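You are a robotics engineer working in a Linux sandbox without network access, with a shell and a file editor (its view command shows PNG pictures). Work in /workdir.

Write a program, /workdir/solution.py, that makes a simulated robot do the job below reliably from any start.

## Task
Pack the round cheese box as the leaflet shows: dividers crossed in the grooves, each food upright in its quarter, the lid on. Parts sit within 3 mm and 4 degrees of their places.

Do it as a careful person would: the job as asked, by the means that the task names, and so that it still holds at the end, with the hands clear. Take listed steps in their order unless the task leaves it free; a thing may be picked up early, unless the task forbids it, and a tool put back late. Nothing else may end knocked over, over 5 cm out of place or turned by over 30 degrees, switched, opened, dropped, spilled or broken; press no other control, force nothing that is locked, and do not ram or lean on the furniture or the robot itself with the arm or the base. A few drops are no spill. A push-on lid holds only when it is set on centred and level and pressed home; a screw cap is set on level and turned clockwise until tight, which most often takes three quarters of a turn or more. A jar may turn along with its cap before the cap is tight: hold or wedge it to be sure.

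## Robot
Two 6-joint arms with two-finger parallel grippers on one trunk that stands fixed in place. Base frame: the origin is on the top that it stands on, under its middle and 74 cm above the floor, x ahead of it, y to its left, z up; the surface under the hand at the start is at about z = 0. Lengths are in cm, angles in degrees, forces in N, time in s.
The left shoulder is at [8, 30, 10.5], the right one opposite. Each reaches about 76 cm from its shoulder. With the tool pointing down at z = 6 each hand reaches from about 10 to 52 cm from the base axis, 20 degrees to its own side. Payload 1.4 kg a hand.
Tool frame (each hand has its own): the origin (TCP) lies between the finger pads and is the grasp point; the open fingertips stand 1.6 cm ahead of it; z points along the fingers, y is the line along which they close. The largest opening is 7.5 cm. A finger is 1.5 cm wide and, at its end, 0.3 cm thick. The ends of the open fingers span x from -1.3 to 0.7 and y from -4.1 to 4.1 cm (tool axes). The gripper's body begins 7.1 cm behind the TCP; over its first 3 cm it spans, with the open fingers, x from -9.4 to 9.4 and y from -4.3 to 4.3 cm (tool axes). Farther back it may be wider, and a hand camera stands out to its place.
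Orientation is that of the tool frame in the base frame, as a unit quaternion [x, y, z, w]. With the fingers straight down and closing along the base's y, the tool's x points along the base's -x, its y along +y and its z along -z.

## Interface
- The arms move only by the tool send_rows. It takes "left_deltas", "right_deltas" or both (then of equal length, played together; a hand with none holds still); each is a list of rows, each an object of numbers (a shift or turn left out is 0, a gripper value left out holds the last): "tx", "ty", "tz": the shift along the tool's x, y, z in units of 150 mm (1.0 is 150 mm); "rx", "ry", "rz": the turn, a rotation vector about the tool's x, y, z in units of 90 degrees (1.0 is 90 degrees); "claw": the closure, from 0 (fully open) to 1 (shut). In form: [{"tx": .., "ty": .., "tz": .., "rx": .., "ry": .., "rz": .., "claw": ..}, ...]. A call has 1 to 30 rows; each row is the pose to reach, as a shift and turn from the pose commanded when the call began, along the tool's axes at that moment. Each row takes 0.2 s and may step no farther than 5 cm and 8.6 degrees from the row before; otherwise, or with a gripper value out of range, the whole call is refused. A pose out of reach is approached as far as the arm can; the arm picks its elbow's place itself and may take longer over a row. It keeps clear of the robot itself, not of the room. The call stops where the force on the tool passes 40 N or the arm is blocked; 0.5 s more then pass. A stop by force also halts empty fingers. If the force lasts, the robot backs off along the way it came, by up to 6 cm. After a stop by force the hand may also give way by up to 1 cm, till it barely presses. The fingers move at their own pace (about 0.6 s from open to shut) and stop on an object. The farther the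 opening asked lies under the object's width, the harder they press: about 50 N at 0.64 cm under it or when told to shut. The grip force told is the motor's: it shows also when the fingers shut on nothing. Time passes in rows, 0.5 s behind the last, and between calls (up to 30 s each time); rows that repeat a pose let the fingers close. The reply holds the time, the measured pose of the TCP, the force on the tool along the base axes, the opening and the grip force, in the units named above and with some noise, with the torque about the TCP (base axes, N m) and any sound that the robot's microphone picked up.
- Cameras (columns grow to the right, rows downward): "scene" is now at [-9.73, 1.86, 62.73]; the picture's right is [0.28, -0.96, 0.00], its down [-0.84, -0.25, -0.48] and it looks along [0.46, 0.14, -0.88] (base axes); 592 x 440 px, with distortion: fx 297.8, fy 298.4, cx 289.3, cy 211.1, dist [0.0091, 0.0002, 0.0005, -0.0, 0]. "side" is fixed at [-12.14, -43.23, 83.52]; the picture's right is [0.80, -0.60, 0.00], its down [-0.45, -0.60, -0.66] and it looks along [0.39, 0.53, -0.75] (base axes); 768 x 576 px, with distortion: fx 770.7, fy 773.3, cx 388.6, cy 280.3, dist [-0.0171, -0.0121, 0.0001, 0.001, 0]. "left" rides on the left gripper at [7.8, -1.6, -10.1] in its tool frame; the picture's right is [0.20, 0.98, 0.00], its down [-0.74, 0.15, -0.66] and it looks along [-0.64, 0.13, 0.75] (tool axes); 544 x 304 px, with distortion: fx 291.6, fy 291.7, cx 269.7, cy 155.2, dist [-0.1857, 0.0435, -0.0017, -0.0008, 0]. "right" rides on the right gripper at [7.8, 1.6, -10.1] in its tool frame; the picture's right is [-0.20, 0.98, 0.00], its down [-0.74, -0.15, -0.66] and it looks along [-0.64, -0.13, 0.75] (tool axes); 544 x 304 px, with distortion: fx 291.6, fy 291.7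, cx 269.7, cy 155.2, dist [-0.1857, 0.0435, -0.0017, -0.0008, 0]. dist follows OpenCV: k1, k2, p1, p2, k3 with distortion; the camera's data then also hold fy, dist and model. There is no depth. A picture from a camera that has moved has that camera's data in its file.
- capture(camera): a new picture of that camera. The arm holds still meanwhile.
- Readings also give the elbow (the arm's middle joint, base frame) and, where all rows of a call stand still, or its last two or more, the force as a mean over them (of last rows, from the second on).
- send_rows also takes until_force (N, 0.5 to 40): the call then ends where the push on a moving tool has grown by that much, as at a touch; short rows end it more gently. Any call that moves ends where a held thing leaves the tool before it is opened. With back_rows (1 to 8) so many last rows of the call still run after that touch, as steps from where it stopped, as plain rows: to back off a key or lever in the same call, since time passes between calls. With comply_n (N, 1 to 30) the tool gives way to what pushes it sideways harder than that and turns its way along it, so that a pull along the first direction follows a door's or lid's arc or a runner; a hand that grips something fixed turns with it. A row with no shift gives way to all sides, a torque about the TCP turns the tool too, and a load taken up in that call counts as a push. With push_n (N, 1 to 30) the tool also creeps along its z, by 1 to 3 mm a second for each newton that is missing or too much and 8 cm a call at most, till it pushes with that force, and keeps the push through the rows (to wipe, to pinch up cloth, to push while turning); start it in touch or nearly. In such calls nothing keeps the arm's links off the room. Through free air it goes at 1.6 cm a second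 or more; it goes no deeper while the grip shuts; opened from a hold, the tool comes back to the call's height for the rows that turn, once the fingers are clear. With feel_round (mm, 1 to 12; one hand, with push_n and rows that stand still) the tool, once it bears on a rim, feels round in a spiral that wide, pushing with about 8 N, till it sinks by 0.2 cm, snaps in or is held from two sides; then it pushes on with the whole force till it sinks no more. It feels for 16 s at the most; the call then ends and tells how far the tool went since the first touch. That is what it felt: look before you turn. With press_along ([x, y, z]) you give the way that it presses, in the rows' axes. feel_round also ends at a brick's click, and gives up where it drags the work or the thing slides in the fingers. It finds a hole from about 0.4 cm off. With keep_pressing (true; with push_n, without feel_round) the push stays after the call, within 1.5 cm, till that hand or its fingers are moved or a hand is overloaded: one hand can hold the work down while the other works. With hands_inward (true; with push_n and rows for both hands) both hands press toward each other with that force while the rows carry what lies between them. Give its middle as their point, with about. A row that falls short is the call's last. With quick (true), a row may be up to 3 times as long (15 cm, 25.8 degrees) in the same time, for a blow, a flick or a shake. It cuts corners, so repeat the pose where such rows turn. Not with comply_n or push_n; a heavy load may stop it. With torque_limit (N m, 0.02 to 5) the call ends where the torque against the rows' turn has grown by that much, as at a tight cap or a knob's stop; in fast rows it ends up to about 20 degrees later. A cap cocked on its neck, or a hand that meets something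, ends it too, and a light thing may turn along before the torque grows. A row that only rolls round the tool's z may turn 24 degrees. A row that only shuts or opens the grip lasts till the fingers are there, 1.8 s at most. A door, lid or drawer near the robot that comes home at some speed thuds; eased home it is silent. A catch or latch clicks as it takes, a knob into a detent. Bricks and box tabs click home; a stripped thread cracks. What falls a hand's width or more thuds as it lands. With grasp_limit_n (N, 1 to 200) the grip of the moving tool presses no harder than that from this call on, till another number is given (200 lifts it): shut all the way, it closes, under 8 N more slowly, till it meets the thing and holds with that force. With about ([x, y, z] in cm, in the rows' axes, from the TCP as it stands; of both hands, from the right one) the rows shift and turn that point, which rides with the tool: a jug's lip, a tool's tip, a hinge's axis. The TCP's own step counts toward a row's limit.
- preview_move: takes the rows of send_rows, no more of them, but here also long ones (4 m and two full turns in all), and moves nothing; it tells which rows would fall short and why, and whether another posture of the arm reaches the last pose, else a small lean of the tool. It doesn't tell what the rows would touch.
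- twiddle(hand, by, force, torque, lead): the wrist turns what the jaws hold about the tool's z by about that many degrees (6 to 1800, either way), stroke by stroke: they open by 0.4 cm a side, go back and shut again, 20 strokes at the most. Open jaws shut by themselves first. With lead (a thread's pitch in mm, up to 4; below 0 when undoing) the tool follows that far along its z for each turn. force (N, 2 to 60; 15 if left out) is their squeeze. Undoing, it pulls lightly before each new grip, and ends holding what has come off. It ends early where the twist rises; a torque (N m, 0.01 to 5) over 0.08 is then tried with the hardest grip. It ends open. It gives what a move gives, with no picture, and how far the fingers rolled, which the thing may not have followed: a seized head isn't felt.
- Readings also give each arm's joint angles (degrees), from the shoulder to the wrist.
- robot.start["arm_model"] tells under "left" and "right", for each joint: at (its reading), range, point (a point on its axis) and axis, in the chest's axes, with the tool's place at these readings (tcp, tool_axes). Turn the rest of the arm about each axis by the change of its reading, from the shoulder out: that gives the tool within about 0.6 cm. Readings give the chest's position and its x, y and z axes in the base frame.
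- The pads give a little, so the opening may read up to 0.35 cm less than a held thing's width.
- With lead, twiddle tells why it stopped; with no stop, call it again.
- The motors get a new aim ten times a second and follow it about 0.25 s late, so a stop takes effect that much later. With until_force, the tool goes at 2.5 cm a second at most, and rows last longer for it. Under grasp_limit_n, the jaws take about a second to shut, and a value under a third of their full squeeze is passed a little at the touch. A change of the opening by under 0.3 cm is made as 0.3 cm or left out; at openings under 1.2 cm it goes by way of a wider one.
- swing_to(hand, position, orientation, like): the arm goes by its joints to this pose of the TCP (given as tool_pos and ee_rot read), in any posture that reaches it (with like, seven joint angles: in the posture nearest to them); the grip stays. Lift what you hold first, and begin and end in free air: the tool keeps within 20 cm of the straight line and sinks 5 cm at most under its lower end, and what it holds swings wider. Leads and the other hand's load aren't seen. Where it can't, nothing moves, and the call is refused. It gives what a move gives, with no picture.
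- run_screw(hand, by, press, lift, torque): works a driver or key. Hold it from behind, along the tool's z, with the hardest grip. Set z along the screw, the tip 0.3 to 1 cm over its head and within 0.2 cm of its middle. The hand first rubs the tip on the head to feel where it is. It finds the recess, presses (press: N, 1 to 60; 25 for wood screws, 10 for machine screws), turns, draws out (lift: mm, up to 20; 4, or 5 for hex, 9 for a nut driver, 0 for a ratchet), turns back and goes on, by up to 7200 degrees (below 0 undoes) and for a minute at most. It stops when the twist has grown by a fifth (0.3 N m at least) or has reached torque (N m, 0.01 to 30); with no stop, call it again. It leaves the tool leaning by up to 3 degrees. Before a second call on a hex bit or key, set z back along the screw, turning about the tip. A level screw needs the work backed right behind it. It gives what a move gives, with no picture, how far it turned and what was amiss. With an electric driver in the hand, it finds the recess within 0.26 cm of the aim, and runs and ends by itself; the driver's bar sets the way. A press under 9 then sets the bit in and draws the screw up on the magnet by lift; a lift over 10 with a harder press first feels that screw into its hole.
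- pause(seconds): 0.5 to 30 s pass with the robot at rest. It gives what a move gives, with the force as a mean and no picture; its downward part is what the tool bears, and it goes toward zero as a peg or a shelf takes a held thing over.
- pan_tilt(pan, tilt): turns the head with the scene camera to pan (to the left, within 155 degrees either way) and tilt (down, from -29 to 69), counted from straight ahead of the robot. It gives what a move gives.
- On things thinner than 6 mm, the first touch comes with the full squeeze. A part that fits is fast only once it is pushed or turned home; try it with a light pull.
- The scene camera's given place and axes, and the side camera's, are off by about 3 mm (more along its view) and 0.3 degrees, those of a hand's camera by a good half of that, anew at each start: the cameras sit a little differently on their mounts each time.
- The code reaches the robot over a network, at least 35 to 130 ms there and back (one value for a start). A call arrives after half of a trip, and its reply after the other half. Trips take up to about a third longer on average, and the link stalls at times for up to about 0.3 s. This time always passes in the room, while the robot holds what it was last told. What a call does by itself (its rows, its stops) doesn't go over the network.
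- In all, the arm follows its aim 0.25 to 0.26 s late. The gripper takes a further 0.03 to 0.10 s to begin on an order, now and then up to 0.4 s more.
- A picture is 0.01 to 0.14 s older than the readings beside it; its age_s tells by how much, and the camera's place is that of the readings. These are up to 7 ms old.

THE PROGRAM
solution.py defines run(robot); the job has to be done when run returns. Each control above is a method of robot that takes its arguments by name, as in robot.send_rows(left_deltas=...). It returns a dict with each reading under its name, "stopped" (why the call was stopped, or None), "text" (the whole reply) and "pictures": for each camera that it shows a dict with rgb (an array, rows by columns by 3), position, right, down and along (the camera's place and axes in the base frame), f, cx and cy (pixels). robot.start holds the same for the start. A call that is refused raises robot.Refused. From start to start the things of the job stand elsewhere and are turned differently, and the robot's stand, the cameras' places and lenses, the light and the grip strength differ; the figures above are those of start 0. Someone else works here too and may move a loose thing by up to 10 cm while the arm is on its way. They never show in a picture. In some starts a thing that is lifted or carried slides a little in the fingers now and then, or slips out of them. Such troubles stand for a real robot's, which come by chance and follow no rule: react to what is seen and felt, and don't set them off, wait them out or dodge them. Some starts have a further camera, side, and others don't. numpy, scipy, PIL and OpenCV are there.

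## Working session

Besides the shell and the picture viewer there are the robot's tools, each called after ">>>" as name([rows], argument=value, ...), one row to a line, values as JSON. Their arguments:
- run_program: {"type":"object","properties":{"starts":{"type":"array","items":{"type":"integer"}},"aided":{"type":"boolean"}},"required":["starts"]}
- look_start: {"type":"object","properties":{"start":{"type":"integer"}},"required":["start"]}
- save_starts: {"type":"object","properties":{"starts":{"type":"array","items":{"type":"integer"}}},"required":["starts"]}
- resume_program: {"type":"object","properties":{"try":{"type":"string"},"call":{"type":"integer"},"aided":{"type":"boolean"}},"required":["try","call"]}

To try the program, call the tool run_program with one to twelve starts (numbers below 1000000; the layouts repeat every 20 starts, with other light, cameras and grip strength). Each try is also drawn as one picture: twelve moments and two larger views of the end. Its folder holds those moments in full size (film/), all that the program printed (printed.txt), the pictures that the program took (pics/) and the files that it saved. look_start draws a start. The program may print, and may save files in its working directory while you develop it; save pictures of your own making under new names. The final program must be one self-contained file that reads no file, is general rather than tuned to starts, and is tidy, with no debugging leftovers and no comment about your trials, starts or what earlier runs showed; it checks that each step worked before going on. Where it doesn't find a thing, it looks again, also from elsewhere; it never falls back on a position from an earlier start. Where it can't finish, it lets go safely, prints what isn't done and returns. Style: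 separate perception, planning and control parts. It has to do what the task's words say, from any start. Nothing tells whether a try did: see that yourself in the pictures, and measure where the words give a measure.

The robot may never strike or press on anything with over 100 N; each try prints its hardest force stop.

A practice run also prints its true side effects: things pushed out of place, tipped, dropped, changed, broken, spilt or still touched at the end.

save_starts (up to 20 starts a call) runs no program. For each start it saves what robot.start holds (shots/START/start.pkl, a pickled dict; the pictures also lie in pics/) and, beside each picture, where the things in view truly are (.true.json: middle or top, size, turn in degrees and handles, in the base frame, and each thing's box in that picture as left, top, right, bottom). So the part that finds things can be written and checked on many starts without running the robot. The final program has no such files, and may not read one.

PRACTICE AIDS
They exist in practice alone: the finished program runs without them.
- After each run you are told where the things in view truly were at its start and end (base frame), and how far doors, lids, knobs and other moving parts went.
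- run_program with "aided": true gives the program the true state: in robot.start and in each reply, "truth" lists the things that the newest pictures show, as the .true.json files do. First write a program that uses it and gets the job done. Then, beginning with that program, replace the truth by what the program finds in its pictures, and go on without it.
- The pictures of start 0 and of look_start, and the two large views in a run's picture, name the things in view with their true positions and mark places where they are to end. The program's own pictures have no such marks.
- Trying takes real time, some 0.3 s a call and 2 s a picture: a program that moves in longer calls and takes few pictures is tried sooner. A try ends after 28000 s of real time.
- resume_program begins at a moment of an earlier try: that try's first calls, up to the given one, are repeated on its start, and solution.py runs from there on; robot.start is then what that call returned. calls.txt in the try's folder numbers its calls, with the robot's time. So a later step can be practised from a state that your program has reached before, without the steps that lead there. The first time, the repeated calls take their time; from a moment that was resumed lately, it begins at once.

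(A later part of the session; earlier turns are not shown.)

>>> run_program(starts=[232,233,234,235,236,237,238,239,240,241,242,243], aided=true)

```text
start 232: the program ran to its end; ended at 470 s after 255 calls; force stops 0; side effects: none; picture: runs/033_start232/film.png
truly, at the start (base frame, cm): round cheese box middle [23.2, 29.5, 2.8], turned -85.0 degrees; notched divider middle [31.0, 2.9, 2.6], turned -88.0 degrees; notched divider middle [35.5, 3.1, 2.6], turned -88.0 degrees; waxed cheddar truckle middle [15.0, -2.7, 2.3], turned -88.0 degrees; cracker stack middle [14.6, 7.3, 2.5], turned -88.0 degrees; herb goat cheese middle [23.7, -2.4, 2.2], turned -88.0 degrees; fig chutney jar middle [23.3, 7.6, 2.6], turned -88.0 degrees; round box lid middle [23.1, 56.5, 2.4], turned -84.0 degrees; picnic cheese box leaflet middle [49.1, 30.0, 13.3], turned -90.0 degrees; picnic tray middle [24.3, 2.7, 1.0], turned -88.0 degrees; lid tray middle [23.1, 56.5, 0.6], turned -84.0 degrees
truly, at the end (base frame, cm): round cheese box middle [23.2, 29.5, 2.8], turned -85.0 degrees; notched divider middle [23.3, 29.5, 2.7], turned -85.0 degrees; notched divider middle [23.3, 29.5, 2.7], turned 5.0 degrees; waxed cheddar truckle middle [26.7, 26.5, 2.4], turned -55.0 degrees; cracker stack middle [26.2, 32.9, 2.6], turned 29.0 degrees; herb goat cheese middle [19.7, 32.6, 2.3], turned -68.0 degrees; fig chutney jar middle [20.3, 25.9, 2.7], turned 14.0 degrees; round box lid middle [23.3, 29.4, 6.4], turned -122.0 degrees; lid tray middle [23.1, 56.5, 0.6], turned -84.0 degrees; green napkin middle [12.9, 99.6, 2.0], its own corners [[3.5, 95.9, 0.1], [8.8, 106.7, 0.1], [10.7, 103.2, 2.9], [22.3, 89.1, 0.1]], 25% lying open; picnic tray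 middle [24.1, 2.7, 1.0], turned -88.0 degrees
A 0.00/0.00/0.0 B 0.00/0.00/0.0 ch 0.02/0.00/0.0 cr 0.05/0.00/0.0 go 0.11/0.00/0.0 go 0.05/0.00/0.0 ja 0.10/0.00/0.0 li 0.04/0.02/0.2 t470 cpu66 pics96 calls255

start 233: the program ran to its end; ended at 472 s after 232 calls; force stops 0; side effects: none; picture: runs/033_start233/film.png
truly, at the start (base frame, cm): round cheese box middle [22.2, 20.4, 2.8], turned -84.0 degrees; notched divider middle [29.2, -7.4, 2.6], turned -105.0 degrees; notched divider middle [33.6, -8.5, 2.6], turned -105.0 degrees; waxed cheddar truckle middle [12.3, -8.1, 2.3], turned -105.0 degrees; cracker stack middle [14.8, 1.6, 2.5], turned -105.0 degrees; herb goat cheese middle [20.7, -10.3, 2.2], turned -105.0 degrees; fig chutney jar middle [23.2, -0.6, 2.6], turned -105.0 degrees; round box lid middle [24.1, 46.4, 2.4], turned -87.0 degrees; picnic cheese box leaflet middle [50.5, 20.1, 13.3], turned -92.0 degrees; lid tray middle [24.1, 46.4, 0.6], turned -87.0 degrees; picnic tray middle [22.7, -5.7, 1.0], turned -105.0 degrees
truly, at the end (base frame, cm): round cheese box middle [22.3, 20.4, 2.8], turned -84.0 degrees; notched divider middle [22.3, 20.4, 2.7], turned -84.0 degrees; notched divider middle [22.3, 20.4, 2.7], turned 6.0 degrees; waxed cheddar truckle middle [25.7, 17.5, 2.4], turned -52.0 degrees; cracker stack middle [25.2, 23.8, 2.6], turned 17.0 degrees; herb goat cheese middle [18.7, 23.2, 2.3], turned -69.0 degrees; fig chutney jar middle [19.4, 16.9, 2.7], turned -116.0 degrees; round box lid middle [22.3, 20.5, 6.4], turned -148.0 degrees; green napkin middle [12.9, 89.6, 2.0], its own corners [[3.5, 85.9, 0.1], [8.8, 96.7, 0.1], [10.7, 93.2, 2.9], [22.3, 79.1, 0.1]], 25% lying open;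 picnic tray middle [22.7, -5.7, 1.0], turned -105.0 degrees; lid tray middle [24.1, 46.4, 0.6], turned -87.0 degrees
A 0.00/-0.00/0.0 B 0.00/0.00/0.0 ch 0.12/0.00/0.0 cr 0.09/0.01/0.0 go 0.05/0.00/0.0 ja 0.11/0.00/0.0 li 0.10/0.05/0.7 t472 cpu61 pics86 calls232

start 234: the program ran to its end; ended at 1074 s after 440 calls; force stops 0; side effects: none; picture: runs/033_start234/film.png
truly, at the start (base frame, cm): round cheese box middle [28.1, 14.9, 2.8], turned -97.0 degrees; notched divider middle [36.8, -10.5, 2.6], turned -90.0 degrees; notched divider middle [41.3, -10.5, 2.6], turned -90.0 degrees; waxed cheddar truckle middle [20.6, -15.5, 2.3], turned -90.0 degrees; cracker stack middle [20.6, -5.5, 2.5], turned -90.0 degrees; herb goat cheese middle [29.3, -15.5, 2.2], turned -90.0 degrees; fig chutney jar middle [29.3, -5.5, 2.6], turned -90.0 degrees; round box lid middle [28.2, 39.8, 2.4], turned -87.0 degrees; lid tray middle [28.2, 39.8, 0.6], turned -87.0 degrees; picnic cheese box leaflet middle [57.0, 13.6, 13.3], turned -88.0 degrees; picnic tray middle [30.1, -10.5, 1.0], turned -90.0 degrees
truly, at the end (base frame, cm): round cheese box middle [28.4, 14.7, 2.8], turned -97.0 degrees; notched divider middle [28.5, 14.7, 2.7], turned -97.0 degrees; notched divider middle [28.5, 14.7, 2.7], turned -7.0 degrees; waxed cheddar truckle middle [31.2, 11.2, 2.4], turned -74.0 degrees; cracker stack middle [32.1, 17.6, 2.6], turned 12.0 degrees; herb goat cheese middle [25.6, 18.5, 2.3], turned -78.0 degrees; fig chutney jar middle [24.7, 11.9, 2.7], turned -180.0 degrees; round box lid middle [28.4, 14.8, 6.4], turned -151.0 degrees; green napkin middle [17.9, 84.6, 2.0], its own corners [[8.5, 80.9, 0.1], [13.8, 91.7, 0.1],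 [15.7, 88.2, 2.9], [27.3, 74.1, 0.1]], 25% lying open; picnic tray middle [30.1, -10.5, 1.0], turned -90.0 degrees
Setback: the left hand was stopped: stopped in row 7 (left hand): the held thing left the tool; the commanded pose is now the measured one
Setback: the right hand was stopped: stopped in row 11 (right hand): the held thing left the tool; the commanded pose is now the measured one
Setback: the jar is not where it seemed to be
Setback: the jar is not where it seemed to be
Setback: the jar is not where it seemed to be
Setback: the jar is not where it seemed to be
Setback: the jar is not where it seemed to be
Setback: the jar is not where it seemed to be
Setback: the jar is not where it seemed to be
Setback: the jar is not where it seemed to be
Setback: the jar is not where it seemed to be
A 0.00/-0.00/0.0 B 0.00/0.00/0.0 ch 0.12/0.00/0.0 cr 0.05/0.01/0.0 go 0.04/0.00/0.0 ja 0.13/-0.00/0.0 ja 0.06/0.01/0.0 li 0.25/-0.02/0.4 t1074 cpu216 pics182 calls440

start 235: the program ran to its end; ended at 511 s after 247 calls; force stops 0; side effects: none; picture: runs/033_start235/film.png
truly, at the start (base frame, cm): round cheese box middle [33.4, 11.7, 2.8], turned -100.0 degrees; notched divider middle [40.5, -14.5, 2.6], turned -90.0 degrees; notched divider middle [45.0, -14.5, 2.6], turned -90.0 degrees; waxed cheddar truckle middle [24.3, -19.6, 2.3], turned -90.0 degrees; cracker stack middle [24.3, -9.6, 2.5], turned -90.0 degrees; herb goat cheese middle [33.0, -19.6, 2.2], turned -90.0 degrees; fig chutney jar middle [33.0, -9.6, 2.6], turned -90.0 degrees; round box lid middle [33.4, 36.6, 2.4], turned -95.0 degrees; lid tray middle [33.4, 36.6, 0.6], turned -95.0 degrees; picnic tray middle [33.8, -14.6, 1.0], turned -90.0 degrees; picnic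 cheese box leaflet middle [60.7, 10.5, 13.3], turned -86.0 degrees
truly, at the end (base frame, cm): round cheese box middle [33.4, 11.8, 2.8], turned -99.0 degrees; notched divider middle [33.3, 11.8, 2.7], turned -99.0 degrees; notched divider middle [33.3, 11.7, 2.7], turned 171.0 degrees; waxed cheddar truckle middle [36.1, 8.1, 2.4], turned -22.0 degrees; cracker stack middle [37.0, 14.4, 2.6], turned 9.0 degrees; fig chutney jar middle [29.7, 9.1, 2.7], turned -70.0 degrees; round box lid middle [33.3, 11.8, 6.4], turned -136.0 degrees; picnic tray middle [33.8, -14.6, 1.0], turned -90.0 degrees; green napkin middle [22.9, 79.6, 2.0], its own corners [[13.5, 75.9, 0.1], [18.8, 86.7, 0.1], [20.7, 83.2, 2.9], [32.3, 69.1, 0.1]], 25% lying open
Setback: the jar has been moved
A 0.00/0.00/0.0 B 0.00/-0.00/0.0 ch 0.10/0.01/0.0 cr 0.04/0.00/0.0 go 0.06/0.00/0.0 ja 0.13/0.00/0.0 li 0.18/0.03/0.4 t511 cpu72 pics94 calls247

start 236: the program ran to its end; ended at 264 s after 131 calls; force stops 0; side effects: none; picture: runs/033_start236/film.png
truly, at the start (base frame, cm): round cheese box middle [31.2, 10.3, 2.8], turned -85.0 degrees; notched divider middle [39.8, -14.9, 2.6], turned -90.0 degrees; notched divider middle [44.3, -14.9, 2.6], turned -90.0 degrees; waxed cheddar truckle middle [23.6, -19.8, 2.3], turned -90.0 degrees; cracker stack middle [23.7, -9.8, 2.5], turned -90.0 degrees; herb goat cheese middle [32.3, -19.8, 2.2], turned -90.0 degrees; fig chutney jar middle [32.4, -9.8, 2.6], turned -90.0 degrees; round box lid middle [35.1, 35.5, 2.4], turned -90.0 degrees; lid tray middle [35.1, 35.5, 0.6], turned -90.0 degrees; picnic tray middle [33.1, -14.8, 1.0], turned -90.0 degrees; picnic cheese box leaflet middle [59.9, 9.7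, 13.3], turned -90.0 degrees
truly, at the end (base frame, cm): 
Setback: the left hand was stopped: out of reach
Setback: the left hand was stopped: out of reach
Setback: the left hand was stopped: out of reach
Setback: the left hand was stopped: out of reach
Setback: the left hand was stopped: out of reach
Setback: the left hand was stopped: out of reach
Setback: the left hand was stopped: out of reach
Setback: the left hand was stopped: out of reach
Setback: the left hand was stopped: out of reach
Setback: the left hand was stopped: out of reach
Setback: the left hand was stopped: out of reach
Setback: the left hand was stopped: out of reach
Setback: the left hand was stopped: out of reach
Setback: the left hand was stopped: out of reach
Not done: cheddar, crackers, goat cheese, jar, lid
A 0.00/-0.00/0.0 B 0.00/0.00/0.0 t264 cpu30 pics38 calls131

start 237: the program ran to its end; ended at 485 s after 244 calls; force stops 0; side effects: none; picture: runs/033_start237/film.png
truly, at the start (base frame, cm): round cheese box middle [31.0, 10.8, 2.8], turned -88.0 degrees; notched divider middle [40.7, -17.6, 2.6], turned -94.0 degrees; notched divider middle [45.2, -17.8, 2.6], turned -94.0 degrees; waxed cheddar truckle middle [24.2, -21.5, 2.3], turned -94.0 degrees; cracker stack middle [24.9, -11.5, 2.5], turned -94.0 degrees; herb goat cheese middle [32.9, -22.1, 2.2], turned -94.0 degrees; fig chutney jar middle [33.5, -12.1, 2.6], turned -94.0 degrees; round box lid middle [33.7, 34.3, 2.4], turned -96.0 degrees; lid tray middle [33.7, 34.3, 0.6], turned -96.0 degrees; picnic tray middle [34.0, -17.1, 1.0], turned -94.0 degrees; picnic cheese box leaflet middle [61.0, 8.8, 13.3], turned -94.0 degrees
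truly, at the end (base frame, cm): round cheese box middle [26.0, 14.5, 2.8], turned -89.0 degrees; notched divider middle [26.1, 14.5, 2.7], turned -89.0 degrees; notched divider middle [26.1, 14.5, 2.7], turned -179.0 degrees; waxed cheddar truckle middle [29.3, 11.2, 2.4], turned -88.0 degrees; cracker stack middle [29.3, 17.8, 2.6], turned 18.0 degrees; herb goat cheese middle [22.8, 17.7, 2.3], turned -26.0 degrees; fig chutney jar middle [22.8, 11.2, 2.7], turned -84.0 degrees; round box lid middle [26.0, 14.5, 6.4], turned -141.0 degrees; picnic tray middle [34.0, -17.1, 1.0], turned -94.0 degrees; green napkin middle [22.9, 79.6, 2.0], its own corners [[13.5, 75.9, 0.1], [18.8, 86.7, 0.1], [20.7, 83.2, 2.9], [32.3, 69.1, 0.1]], 25% lying open
Setback: the box has been moved
A 0.00/0.00/0.0 B 0.00/-0.00/0.0 ch 0.05/0.01/0.0 cr 0.07/0.00/0.0 go 0.09/0.01/0.0 ja 0.07/0.01/0.0 li 0.17/-0.01/0.2 t485 cpu62 pics90 calls244

start 238: the program ran to its end; ended at 440 s after 235 calls; force stops 0; side effects: none; picture: runs/033_start238/film.png
truly, at the start (base frame, cm): round cheese box middle [27.3, 20.9, 2.8], turned -101.0 degrees; notched divider middle [34.9, -4.4, 2.6], turned -89.0 degrees; notched divider middle [39.4, -4.3, 2.6], turned -89.0 degrees; waxed cheddar truckle middle [18.8, -9.8, 2.3], turned -89.0 degrees; cracker stack middle [18.6, 0.2, 2.5], turned -89.0 degrees; herb goat cheese middle [27.5, -9.6, 2.2], turned -89.0 degrees; fig chutney jar middle [27.3, 0.4, 2.6], turned -89.0 degrees; round box lid middle [28.9, 47.3, 2.4], turned -88.0 degrees; picnic cheese box leaflet middle [55.2, 19.8, 13.3], turned -90.0 degrees; lid tray middle [28.9, 47.3, 0.6], turned -88.0 degrees; picnic tray middle [28.2, -4.6, 1.0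], turned -89.0 degrees
truly, at the end (base frame, cm): round cheese box middle [27.3, 20.9, 2.8], turned -101.0 degrees; notched divider middle [27.2, 20.9, 2.7], turned -101.0 degrees; notched divider middle [27.2, 20.9, 2.7], turned -11.0 degrees; waxed cheddar truckle middle [29.8, 17.2, 2.4], turned -73.0 degrees; cracker stack middle [31.0, 23.4, 2.6], turned 11.0 degrees; herb goat cheese middle [24.7, 24.7, 2.3], turned -81.0 degrees; fig chutney jar middle [23.5, 18.3, 2.7], turned 3.0 degrees; round box lid middle [27.4, 20.9, 6.4], turned -148.0 degrees; green napkin middle [17.9, 89.6, 2.0], its own corners [[8.5, 85.9, 0.1], [13.8, 96.7, 0.1], [15.7, 93.2, 2.9], [27.3, 79.1, 0.1]], 25% lying open; picnic tray middle [28.2, -4.6, 1.0], turned -89.0 degrees; lid tray middle [28.9, 47.3, 0.6], turned -88.0 degrees
A 0.00/0.00/0.0 B 0.00/0.00/0.0 ch 0.15/0.00/0.0 ch 0.07/0.00/0.0 cr 0.05/0.00/0.0 go 0.05/0.00/0.0 ja 0.09/0.01/0.0 li 0.09/-0.02/0.6 t440 cpu68 pics97 calls235

start 239: the program ran to its end; ended at 395 s after 216 calls; force stops 0; side effects: none; picture: runs/033_start239/film.png
truly, at the start (base frame, cm): round cheese box middle [25.5, 29.5, 2.8], turned -95.0 degrees; notched divider middle [35.7, 6.5, 2.6], turned -91.0 degrees; notched divider middle [40.1, 6.4, 2.6], turned -91.0 degrees; waxed cheddar truckle middle [19.3, 1.9, 2.3], turned -91.0 degrees; cracker stack middle [19.6, 11.9, 2.5], turned -91.0 degrees; herb goat cheese middle [28.0, 1.7, 2.2], turned -91.0 degrees; fig chutney jar middle [28.3, 11.7, 2.6], turned -91.0 degrees; round box lid middle [28.5, 55.3, 2.4], turned -98.0 degrees; picnic cheese box leaflet middle [57.1, 31.4, 13.3], turned -88.0 degrees; picnic tray middle [29.0, 6.7,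 1.0], turned -91.0 degrees; lid tray middle [28.5, 55.3, 0.6], turned -98.0 degrees
truly, at the end (base frame, cm): round cheese box middle [25.4, 29.5, 2.8], turned -95.0 degrees; notched divider middle [25.4, 29.5, 2.7], turned 85.0 degrees; notched divider middle [25.3, 29.5, 2.7], turned -6.0 degrees; waxed cheddar truckle middle [28.3, 26.0, 2.4], turned -78.0 degrees; cracker stack middle [29.0, 32.4, 2.6], turned 1.0 degrees; herb goat cheese middle [22.5, 33.0, 2.3], turned -93.0 degrees; fig chutney jar middle [21.9, 26.6, 2.7], turned -11.0 degrees; round box lid middle [25.3, 29.5, 6.4], turned -134.0 degrees; lid tray middle [28.5, 55.3, 0.6], turned -98.0 degrees; green napkin middle [17.9, 99.6, 2.0], its own corners [[8.5, 95.9, 0.1], [13.8, 106.7, 0.1], [15.7, 103.2, 2.9], [27.3, 89.1, 0.1]], 25% lying open
A 0.00/-0.00/0.0 B 0.00/0.00/0.0 ch 0.08/0.00/0.0 cr 0.06/0.00/0.0 go 0.04/0.01/0.0 ja 0.10/0.01/0.0 li 0.22/0.00/0.7 t395 cpu58 pics87 calls216

start 240: the program ran to its end; ended at 460 s after 225 calls; force stops 0; side effects: none; picture: runs/033_start240/film.png
truly, at the start (base frame, cm): round cheese box middle [28.3, 14.6, 2.8], turned -62.0 degrees; notched divider middle [35.5, -11.7, 2.6], turned -90.0 degrees; notched divider middle [40.0, -11.7, 2.6], turned -90.0 degrees; waxed cheddar truckle middle [19.3, -16.6, 2.3], turned -90.0 degrees; cracker stack middle [19.3, -6.6, 2.5], turned -90.0 degrees; herb goat cheese middle [28.0, -16.6, 2.2], turned -90.0 degrees; fig chutney jar middle [28.0, -6.6, 2.6], turned -90.0 degrees; round box lid middle [29.3, 42.5, 2.4], turned -91.0 degrees; lid tray middle [29.3, 42.5, 0.6], turned -91.0 degrees; picnic cheese box leaflet middle [56.8, 14.6, 13.3], turned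 -93.0 degrees; picnic tray middle [28.8, -11.6, 1.0], turned -90.0 degrees
truly, at the end (base frame, cm): round cheese box middle [28.4, 14.6, 2.8], turned -62.0 degrees; notched divider middle [28.4, 14.7, 2.7], turned -62.0 degrees; notched divider middle [28.4, 14.7, 2.7], turned -152.0 degrees; waxed cheddar truckle middle [32.6, 13.3, 2.4], turned -36.0 degrees; cracker stack middle [29.7, 19.1, 2.6], turned -126.0 degrees; herb goat cheese middle [24.0, 16.1, 2.3], turned -44.0 degrees; fig chutney jar middle [26.9, 10.2, 2.7], turned -62.0 degrees; round box lid middle [28.4, 14.8, 6.4], turned -153.0 degrees; green napkin middle [17.9, 84.6, 2.0], its own corners [[8.5, 80.9, 0.1], [13.8, 91.7, 0.1], [15.7, 88.2, 2.9], [27.3, 74.1, 0.1]], 25% lying open; picnic tray middle [28.8, -11.6, 1.0], turned -90.0 degrees
A 0.00/0.00/0.0 B 0.00/0.00/0.0 ch 0.10/0.00/0.0 cr 0.06/0.01/0.0 go 0.13/0.00/0.0 ja 0.03/0.00/0.0 li 0.17/0.07/0.3 t460 cpu61 pics86 calls225

start 241: the program ran to its end; ended at 486 s after 235 calls; force stops 0; side effects: none; picture: runs/033_start241/film.png
truly, at the start (base frame, cm): round cheese box middle [31.4, 9.9, 2.8], turned -83.0 degrees; notched divider middle [39.0, -14.5, 2.6], turned -74.0 degrees; notched divider middle [43.3, -13.3, 2.6], turned -74.0 degrees; waxed cheddar truckle middle [24.9, -23.9, 2.3], turned -74.0 degrees; cracker stack middle [22.1, -14.3, 2.5], turned -74.0 degrees; herb goat cheese middle [33.2, -21.4, 2.2], turned -74.0 degrees; fig chutney jar middle [30.4, -11.8, 2.6], turned -74.0 degrees; round box lid middle [34.7, 37.0, 2.4], turned -89.0 degrees; lid tray middle [34.7, 37.0, 0.6], turned -89.0 degrees; picnic tray middle [32.6, -16.4, 1.0], turned -74.0 degrees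; picnic cheese box leaflet middle [61.4, 10.8, 13.3], turned -93.0 degrees
truly, at the end (base frame, cm): round cheese box middle [31.3, 9.9, 2.8], turned -83.0 degrees; notched divider middle [31.3, 10.0, 2.7], turned -83.0 degrees; notched divider middle [31.3, 9.9, 2.7], turned 7.0 degrees; waxed cheddar truckle middle [35.0, 7.1, 2.4], turned -44.0 degrees; cracker stack middle [34.1, 13.4, 2.6], turned 49.0 degrees; herb goat cheese middle [27.6, 12.8, 2.3], turned -1.0 degrees; fig chutney jar middle [28.4, 6.3, 2.7], turned -55.0 degrees; round box lid middle [31.3, 10.0, 6.4], turned -137.0 degrees; picnic tray middle [32.6, -16.4, 1.0], turned -74.0 degrees; green napkin middle [22.9, 79.6, 2.0], its own corners [[13.5, 75.9, 0.1], [18.8, 86.7, 0.1], [20.7, 83.2, 2.9], [32.3, 69.1, 0.1]], 25% lying open
A 0.00/0.00/0.0 B 0.00/-0.00/0.0 ch 0.08/0.01/0.0 cr 0.13/0.00/0.0 go 0.08/0.01/0.0 ja 0.06/0.00/0.0 li 0.14/0.04/0.4 t486 cpu63 pics86 calls235

start 242: the program ran to its end; ended at 488 s after 239 calls; force stops 0; side effects: none; picture: runs/033_start242/film.png
truly, at the start (base frame, cm): round cheese box middle [27.7, 15.6, 2.8], turned -87.0 degrees; notched divider middle [35.5, -12.6, 2.6], turned -89.0 degrees; notched divider middle [40.0, -12.5, 2.6], turned -89.0 degrees; waxed cheddar truckle middle [19.4, -17.8, 2.3], turned -89.0 degrees; cracker stack middle [19.3, -7.8, 2.5], turned -89.0 degrees; herb goat cheese middle [28.1, -17.7, 2.2], turned -89.0 degrees; fig chutney jar middle [28.0, -7.7, 2.6], turned -89.0 degrees; round box lid middle [28.6, 40.5, 2.4], turned -93.0 degrees; lid tray middle [28.6, 40.5, 0.6], turned -93.0 degrees; picnic cheese box leaflet middle [54.8, 13.1, 13.3], turned -91.0 degrees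; picnic tray middle [28.8, -12.6, 1.0], turned -89.0 degrees
truly, at the end (base frame, cm): round cheese box middle [27.7, 15.5, 2.8], turned -87.0 degrees; notched divider middle [27.8, 15.6, 2.7], turned -87.0 degrees; notched divider middle [27.8, 15.6, 2.7], turned 3.0 degrees; waxed cheddar truckle middle [31.1, 12.6, 2.4], turned -57.0 degrees; cracker stack middle [30.8, 18.9, 2.6], turned 26.0 degrees; herb goat cheese middle [24.3, 18.5, 2.3], turned -33.0 degrees; fig chutney jar middle [24.6, 12.1, 2.7], turned -84.0 degrees; round box lid middle [27.6, 15.5, 6.4], turned -151.0 degrees; green napkin middle [17.9, 84.6, 2.0], its own corners [[8.5, 80.9, 0.1], [13.8, 91.7, 0.1], [15.7, 88.2, 2.9], [27.3, 74.1, 0.1]], 25% lying open; picnic tray middle [28.8, -12.6, 1.0], turned -89.0 degrees
A 0.00/0.00/0.0 B 0.00/0.00/0.0 ch 0.12/0.00/0.0 cr 0.04/0.00/0.0 go 0.02/0.00/0.0 ja 0.03/0.00/0.0 li 0.24/0.01/0.3 t488 cpu64 pics86 calls239

start 243: the program ran to its end; ended at 513 s after 256 calls; force stops 0; side effects: none; picture: runs/033_start243/film.png
truly, at the start (base frame, cm): round cheese box middle [30.7, 10.2, 2.8], turned -94.0 degrees; notched divider middle [39.7, -17.1, 2.6], turned -91.0 degrees; notched divider middle [44.2, -17.2, 2.6], turned -91.0 degrees; waxed cheddar truckle middle [23.4, -21.8, 2.3], turned -91.0 degrees; cracker stack middle [23.6, -11.8, 2.5], turned -91.0 degrees; herb goat cheese middle [32.1, -22.0, 2.2], turned -91.0 degrees; fig chutney jar middle [32.3, -12.0, 2.6], turned -91.0 degrees; round box lid middle [33.1, 34.8, 2.4], turned -88.0 degrees; lid tray middle [33.1, 34.8, 0.6], turned -88.0 degrees; picnic tray middle [33.0, -17.0, 1.0], turned -91.0 degrees; picnic cheese box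 leaflet middle [59.8, 11.6, 13.3], turned -90.0 degrees
truly, at the end (base frame, cm): round cheese box middle [30.7, 10.3, 2.8], turned -94.0 degrees; notched divider middle [30.8, 10.4, 2.7], turned -94.0 degrees; notched divider middle [30.8, 10.3, 2.7], turned 176.0 degrees; waxed cheddar truckle middle [33.9, 6.8, 2.4], turned -14.0 degrees; cracker stack middle [34.2, 13.4, 2.6], turned 18.0 degrees; herb goat cheese middle [27.7, 13.8, 2.3], turned -27.0 degrees; fig chutney jar middle [27.3, 7.4, 2.7], turned -84.0 degrees; round box lid middle [30.8, 10.4, 6.4], turned -137.0 degrees; picnic tray middle [33.0, -17.0, 1.0], turned -91.0 degrees; green napkin middle [22.9, 79.6, 2.0], its own corners [[13.5, 75.9, 0.1], [18.8, 86.7, 0.1], [20.7, 83.2, 2.9], [32.3, 69.1, 0.1]], 25% lying open
A 0.00/0.00/0.0 B 0.00/0.00/0.0 ch 0.10/0.01/0.0 cr 0.16/0.00/0.0 cr 0.07/0.01/0.0 go 0.12/0.00/0.0 ja 0.06/0.00/0.0 li 0.16/0.02/0.3 t513 cpu70 pics96 calls256
```

```bash
cd /workdir; grep -n "SETBACK" runs/033_start236/dev.txt | head -3; n=$(grep -n "SETBACK" runs/033_start236/dev.txt | head -1 | cut -d: -f1); sed -n "$((n-45)),$((n+30))p" runs/033_start236/dev.txt | cut -c1-260
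```

```text
277:    SETBACK the left hand was stopped: out of reach
282:   SETBACK the left hand was stopped: out of reach
287:    SETBACK the left hand was stopped: out of reach
     #81 t166 r 2 rows  0.6799999999999999 rd [28.08 9.88 4.30]y4.9 p30.3 r0.3 F [0 1 -0] w 2.44 0.1  
    > slide [27.49 10.15 8.70]y5.2 p30.2 r0.7
     #82 t169 r 8 rows   rd [28.23 9.84 8.68]y5.0 p30.3 r0.1 F [-1 -0 -1] w 2.44 0.0  
   > travel [-6.37 68.03 15.00]y108.0 p20.0 r0.0
    #83 t174 l 23 rows   rd [23.03 54.09 13.88]y17.9 p29.0 r-12.3 F [-0 -3 -3] w 7.5 0.0  
    #84 t179 l 23 rows   rd [-6.77 69.97 15.61]y107.7 p24.2 r-2.4 F [1 -2 -2] w 7.5 0.0  
   > confirm right B
    > travel [23.46 2.85 11.19]y50.3 p25.0 r0.0
     #85 t183 r 13 rows  0.0 rd [24.10 2.49 11.16]y49.7 p24.9 r-0.4 F [-0 2 0] w 7.48 0.2  
    PIC 36 right #86
      obs box ok n322 q0.87 c0.88 off [0.01 0.10 0.16] [0.0 0.1 -0.4] est [31.06 10.45 2.79] tilt0.1 yaw-84.7 TRUE [31.2 10.3 2.8] yaw-85.0
      obs B ok n44 q0.86 c0.58 off [-0.01 -0.01 0.03] [-0.1 0.3 -0.1] est [-0.00 0.00 2.72] tilt0.1 yaw89.9 err [-0.00 0.00 0.02] tilt180
 PACKED B [0.00 0.00 0.00] est [0.00 -0.00 2.70] tilt0.0 yaw90.0 err [0.00 -0.00 0.00] tilt180
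 > pack_food cheddar
  > pack cheddar
   > pick cheddar
    > travel [29.99 -30.01 30.00]y0.0 p50.0 r0.0
     #87 t190 r 21 rows   rd [30.34 -29.94 29.80]y-0.3 p49.8 r-0.1 F [0 -0 0] w 7.48 0.1  
    > take cheddar left [0.00 0.00 3.79]y0.0 p30.0 r0.0  4.708952506041958
     > travel [23.68 -19.76 8.89]y-71.4 p30.0 r0.0
      ROUTE short 0.20 cpu 0.4
      #88 t195 l 22 rows  0.0 rd [30.16 65.99 13.62]y59.0 p26.9 r-2.4 F [-4 -3 -2] w 7.5 0.1  
      #89 t200 l 22 rows  0.0 rd [47.74 3.64 11.08]y-29.2 p31.5 r-2.8 F [-4 2 -1] w 7.5 0.1  
      #90 t205 l 21 rows  0.0 rd [22.43 -21.06 10.25]y-70.9 p34.3 r-3.1 F [1 0 -0] w 7.5 0.1  
     PIC 37 left #91
       obs cheddar ok n37 q0.95 c0.85 off [-0.03 0.03 0.16] [-0.2 -0.1 0.1] est [29.41 -10.12 2.29] tilt0.1 err [0.14 0.22 -0.05] tilt0
     > check_room  
        DISCOVER crackers False False
     > slide [23.69 -19.76 6.38]y-71.4 p30.0 r-0.0
      #92 t208 l 4 rows  0.18666666666666676 rd [22.70 -21.02 7.65]y-71.3 p34.3 r-2.8 F [1 -2 1] w 6.1 0.0  
     PIC 38 left #93
       obs cheddar ok n54 q0.94 c0.80 off [-0.09 0.04 0.15] [-0.2 -0.1 0.0] est [29.39 -10.12 2.30] tilt0.1 err [0.12 0.22 -0.04] tilt0
     > settle [23.69 -19.75 6.39]y-71.4 p30.0 r-0.0 0.19999999999999996
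      > slide [23.69 -19.75 6.39]y-71.4 p30.0 r-0.0 1.0
       #94 t209 l 2 rows   rd [22.82 -20.99 7.76]y-71.1 p34.4 r-2.8 F [-0 -1 -0] w 6.1 0.0  
       settled [-0.03 0.08 -0.14] [0.0 0.2 0.1]
     > slide [23.69 -19.75 4.19]y-71.4 p30.0 r-0.0 0.8
      #95 t211 l 6 rows   rd [22.86 -21.17 5.96]y-71.2 p34.8 r-2.8 F [-1 -1 1] w 6.1 0.1  
     > settle [23.69 -19.75 4.19]y-71.4 p30.0 r-0.0 0.13
       settled [-0.00 -0.05 0.26] [0.1 -0.2 0.2]
     > close 4.5 6
      #96 t214 l 7 rows {'grasp_limit_n': 6} 1.0 rd [22.86 -21.18 5.92]y-71.3 p34.9 r-2.8 F [-0 -0 1] w 4.18 8.1  
      #97 t215 l 1 rows   rd [22.86 -21.18 5.92]y-71.3 p34.9 r-2.8 F [-0 1 2] w 4.18 7.9  
   > slide [23.69 -19.81 12.40]y-71.7 p30.3 r-0.0
    #98 t217 l 10 rows   rd [22.80 -20.91 13.13]y-71.5 p34.0 r-2.7 F [-1 4 -2] w 4.18 8.4  ['left hand out of reach, approached as far as the arm can: row 9 (row 9: the arm would meet the other arm; short by 0.4 cm and 0.0 degrees)']
    SETBACK the left hand was stopped: out of reach
> work
 > withdraw
  > slide [23.73 -19.76 12.43]y-71.8 p29.4 r0.0
   #99 t218 l 2 rows   rd [22.80 -20.92 13.14]y-71.4 p34.1 r-2.8 F [-1 3 -2] w 4.18 8.2  ['left hand out of reach, approached as far as the arm can: row 1 (row 1: the arm would meet the other arm; short by 0.6 cm and 0.0 degrees)']
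   SETBACK the left hand was stopped: out of reach
 > pack_food cheddar
  > pack cheddar
   > slide [23.73 -19.77 12.43]y-71.7 p29.5 r-0.1
    #100 t219 l 2 rows   rd [22.80 -20.92 13.14]y-71.4 p34.1 r-2.8 F [-1 4 -2] w 4.18 8.4  ['left hand out of reach, approached as far as the arm can: row 1 (row 1: the arm would meet the other arm; short by 0.7 cm and 0.0 degrees)']
    SETBACK the left hand was stopped: out of reach
> work
 > withdraw
  > slide [23.73 -19.77 12.43]y-71.7 p29.5 r-0.1
   #101 t220 l 2 rows   rd [22.80 -20.92 13.14]y-71.4 p34.1 r-2.8 F [-1 3 -2] w 4.18 8.1  ['left hand out of reach, approached as far as the arm can: row 1 (row 1: the arm would meet the other arm; short by 0.6 cm and 0.0 degrees)']
   SETBACK the left hand was stopped: out of reach
 > pack_food cheddar
  > pack cheddar
   > slide [23.73 -19.77 12.43]y-71.7 p29.5 r-0.1
    #102 t220 l 2 rows   rd [22.80 -20.92 13.14]y-71.4 p34.1 r-2.8 F [-1 4 -2] w 4.18 8.5  ['left hand out of reach, approached as far as the arm can: row 1 (row 1: the arm would meet the other arm; short by 0.7 cm and 0.0 degrees)']
    SETBACK the left hand was stopped: out of reach
> work
 > withdraw
  > slide [23.73 -19.77 12.43]y-71.7 p29.5 r-0.1
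   #103 t221 l 2 rows   rd [22.81 -20.92 13.15]y-71.4 p34.1 r-2.8 F [-2 4 -1] w 4.18 8.1  ['left hand out of reach, approached as far as the arm can: row 1 (row 1: the arm would meet the other arm; short by 0.6 cm and 0.0 degrees)']
   SETBACK the left hand was stopped: out of reach
 > pack_food cheddar
  > pack cheddar
   > slide [23.74 -19.77 12.43]y-71.7 p29.5 r-0.1
    #104 t222 l 2 rows   rd [22.81 -20.93 13.15]y-71.4 p34.1 r-2.8 F [-1 3 -2] w 4.18 7.7  ['left hand out of reach, approached as far as the arm can: row 1 (row 1: the arm would meet the other arm; short by 0.7 cm and 0.0 degrees)']
    SETBACK the left hand was stopped: out of reach
```

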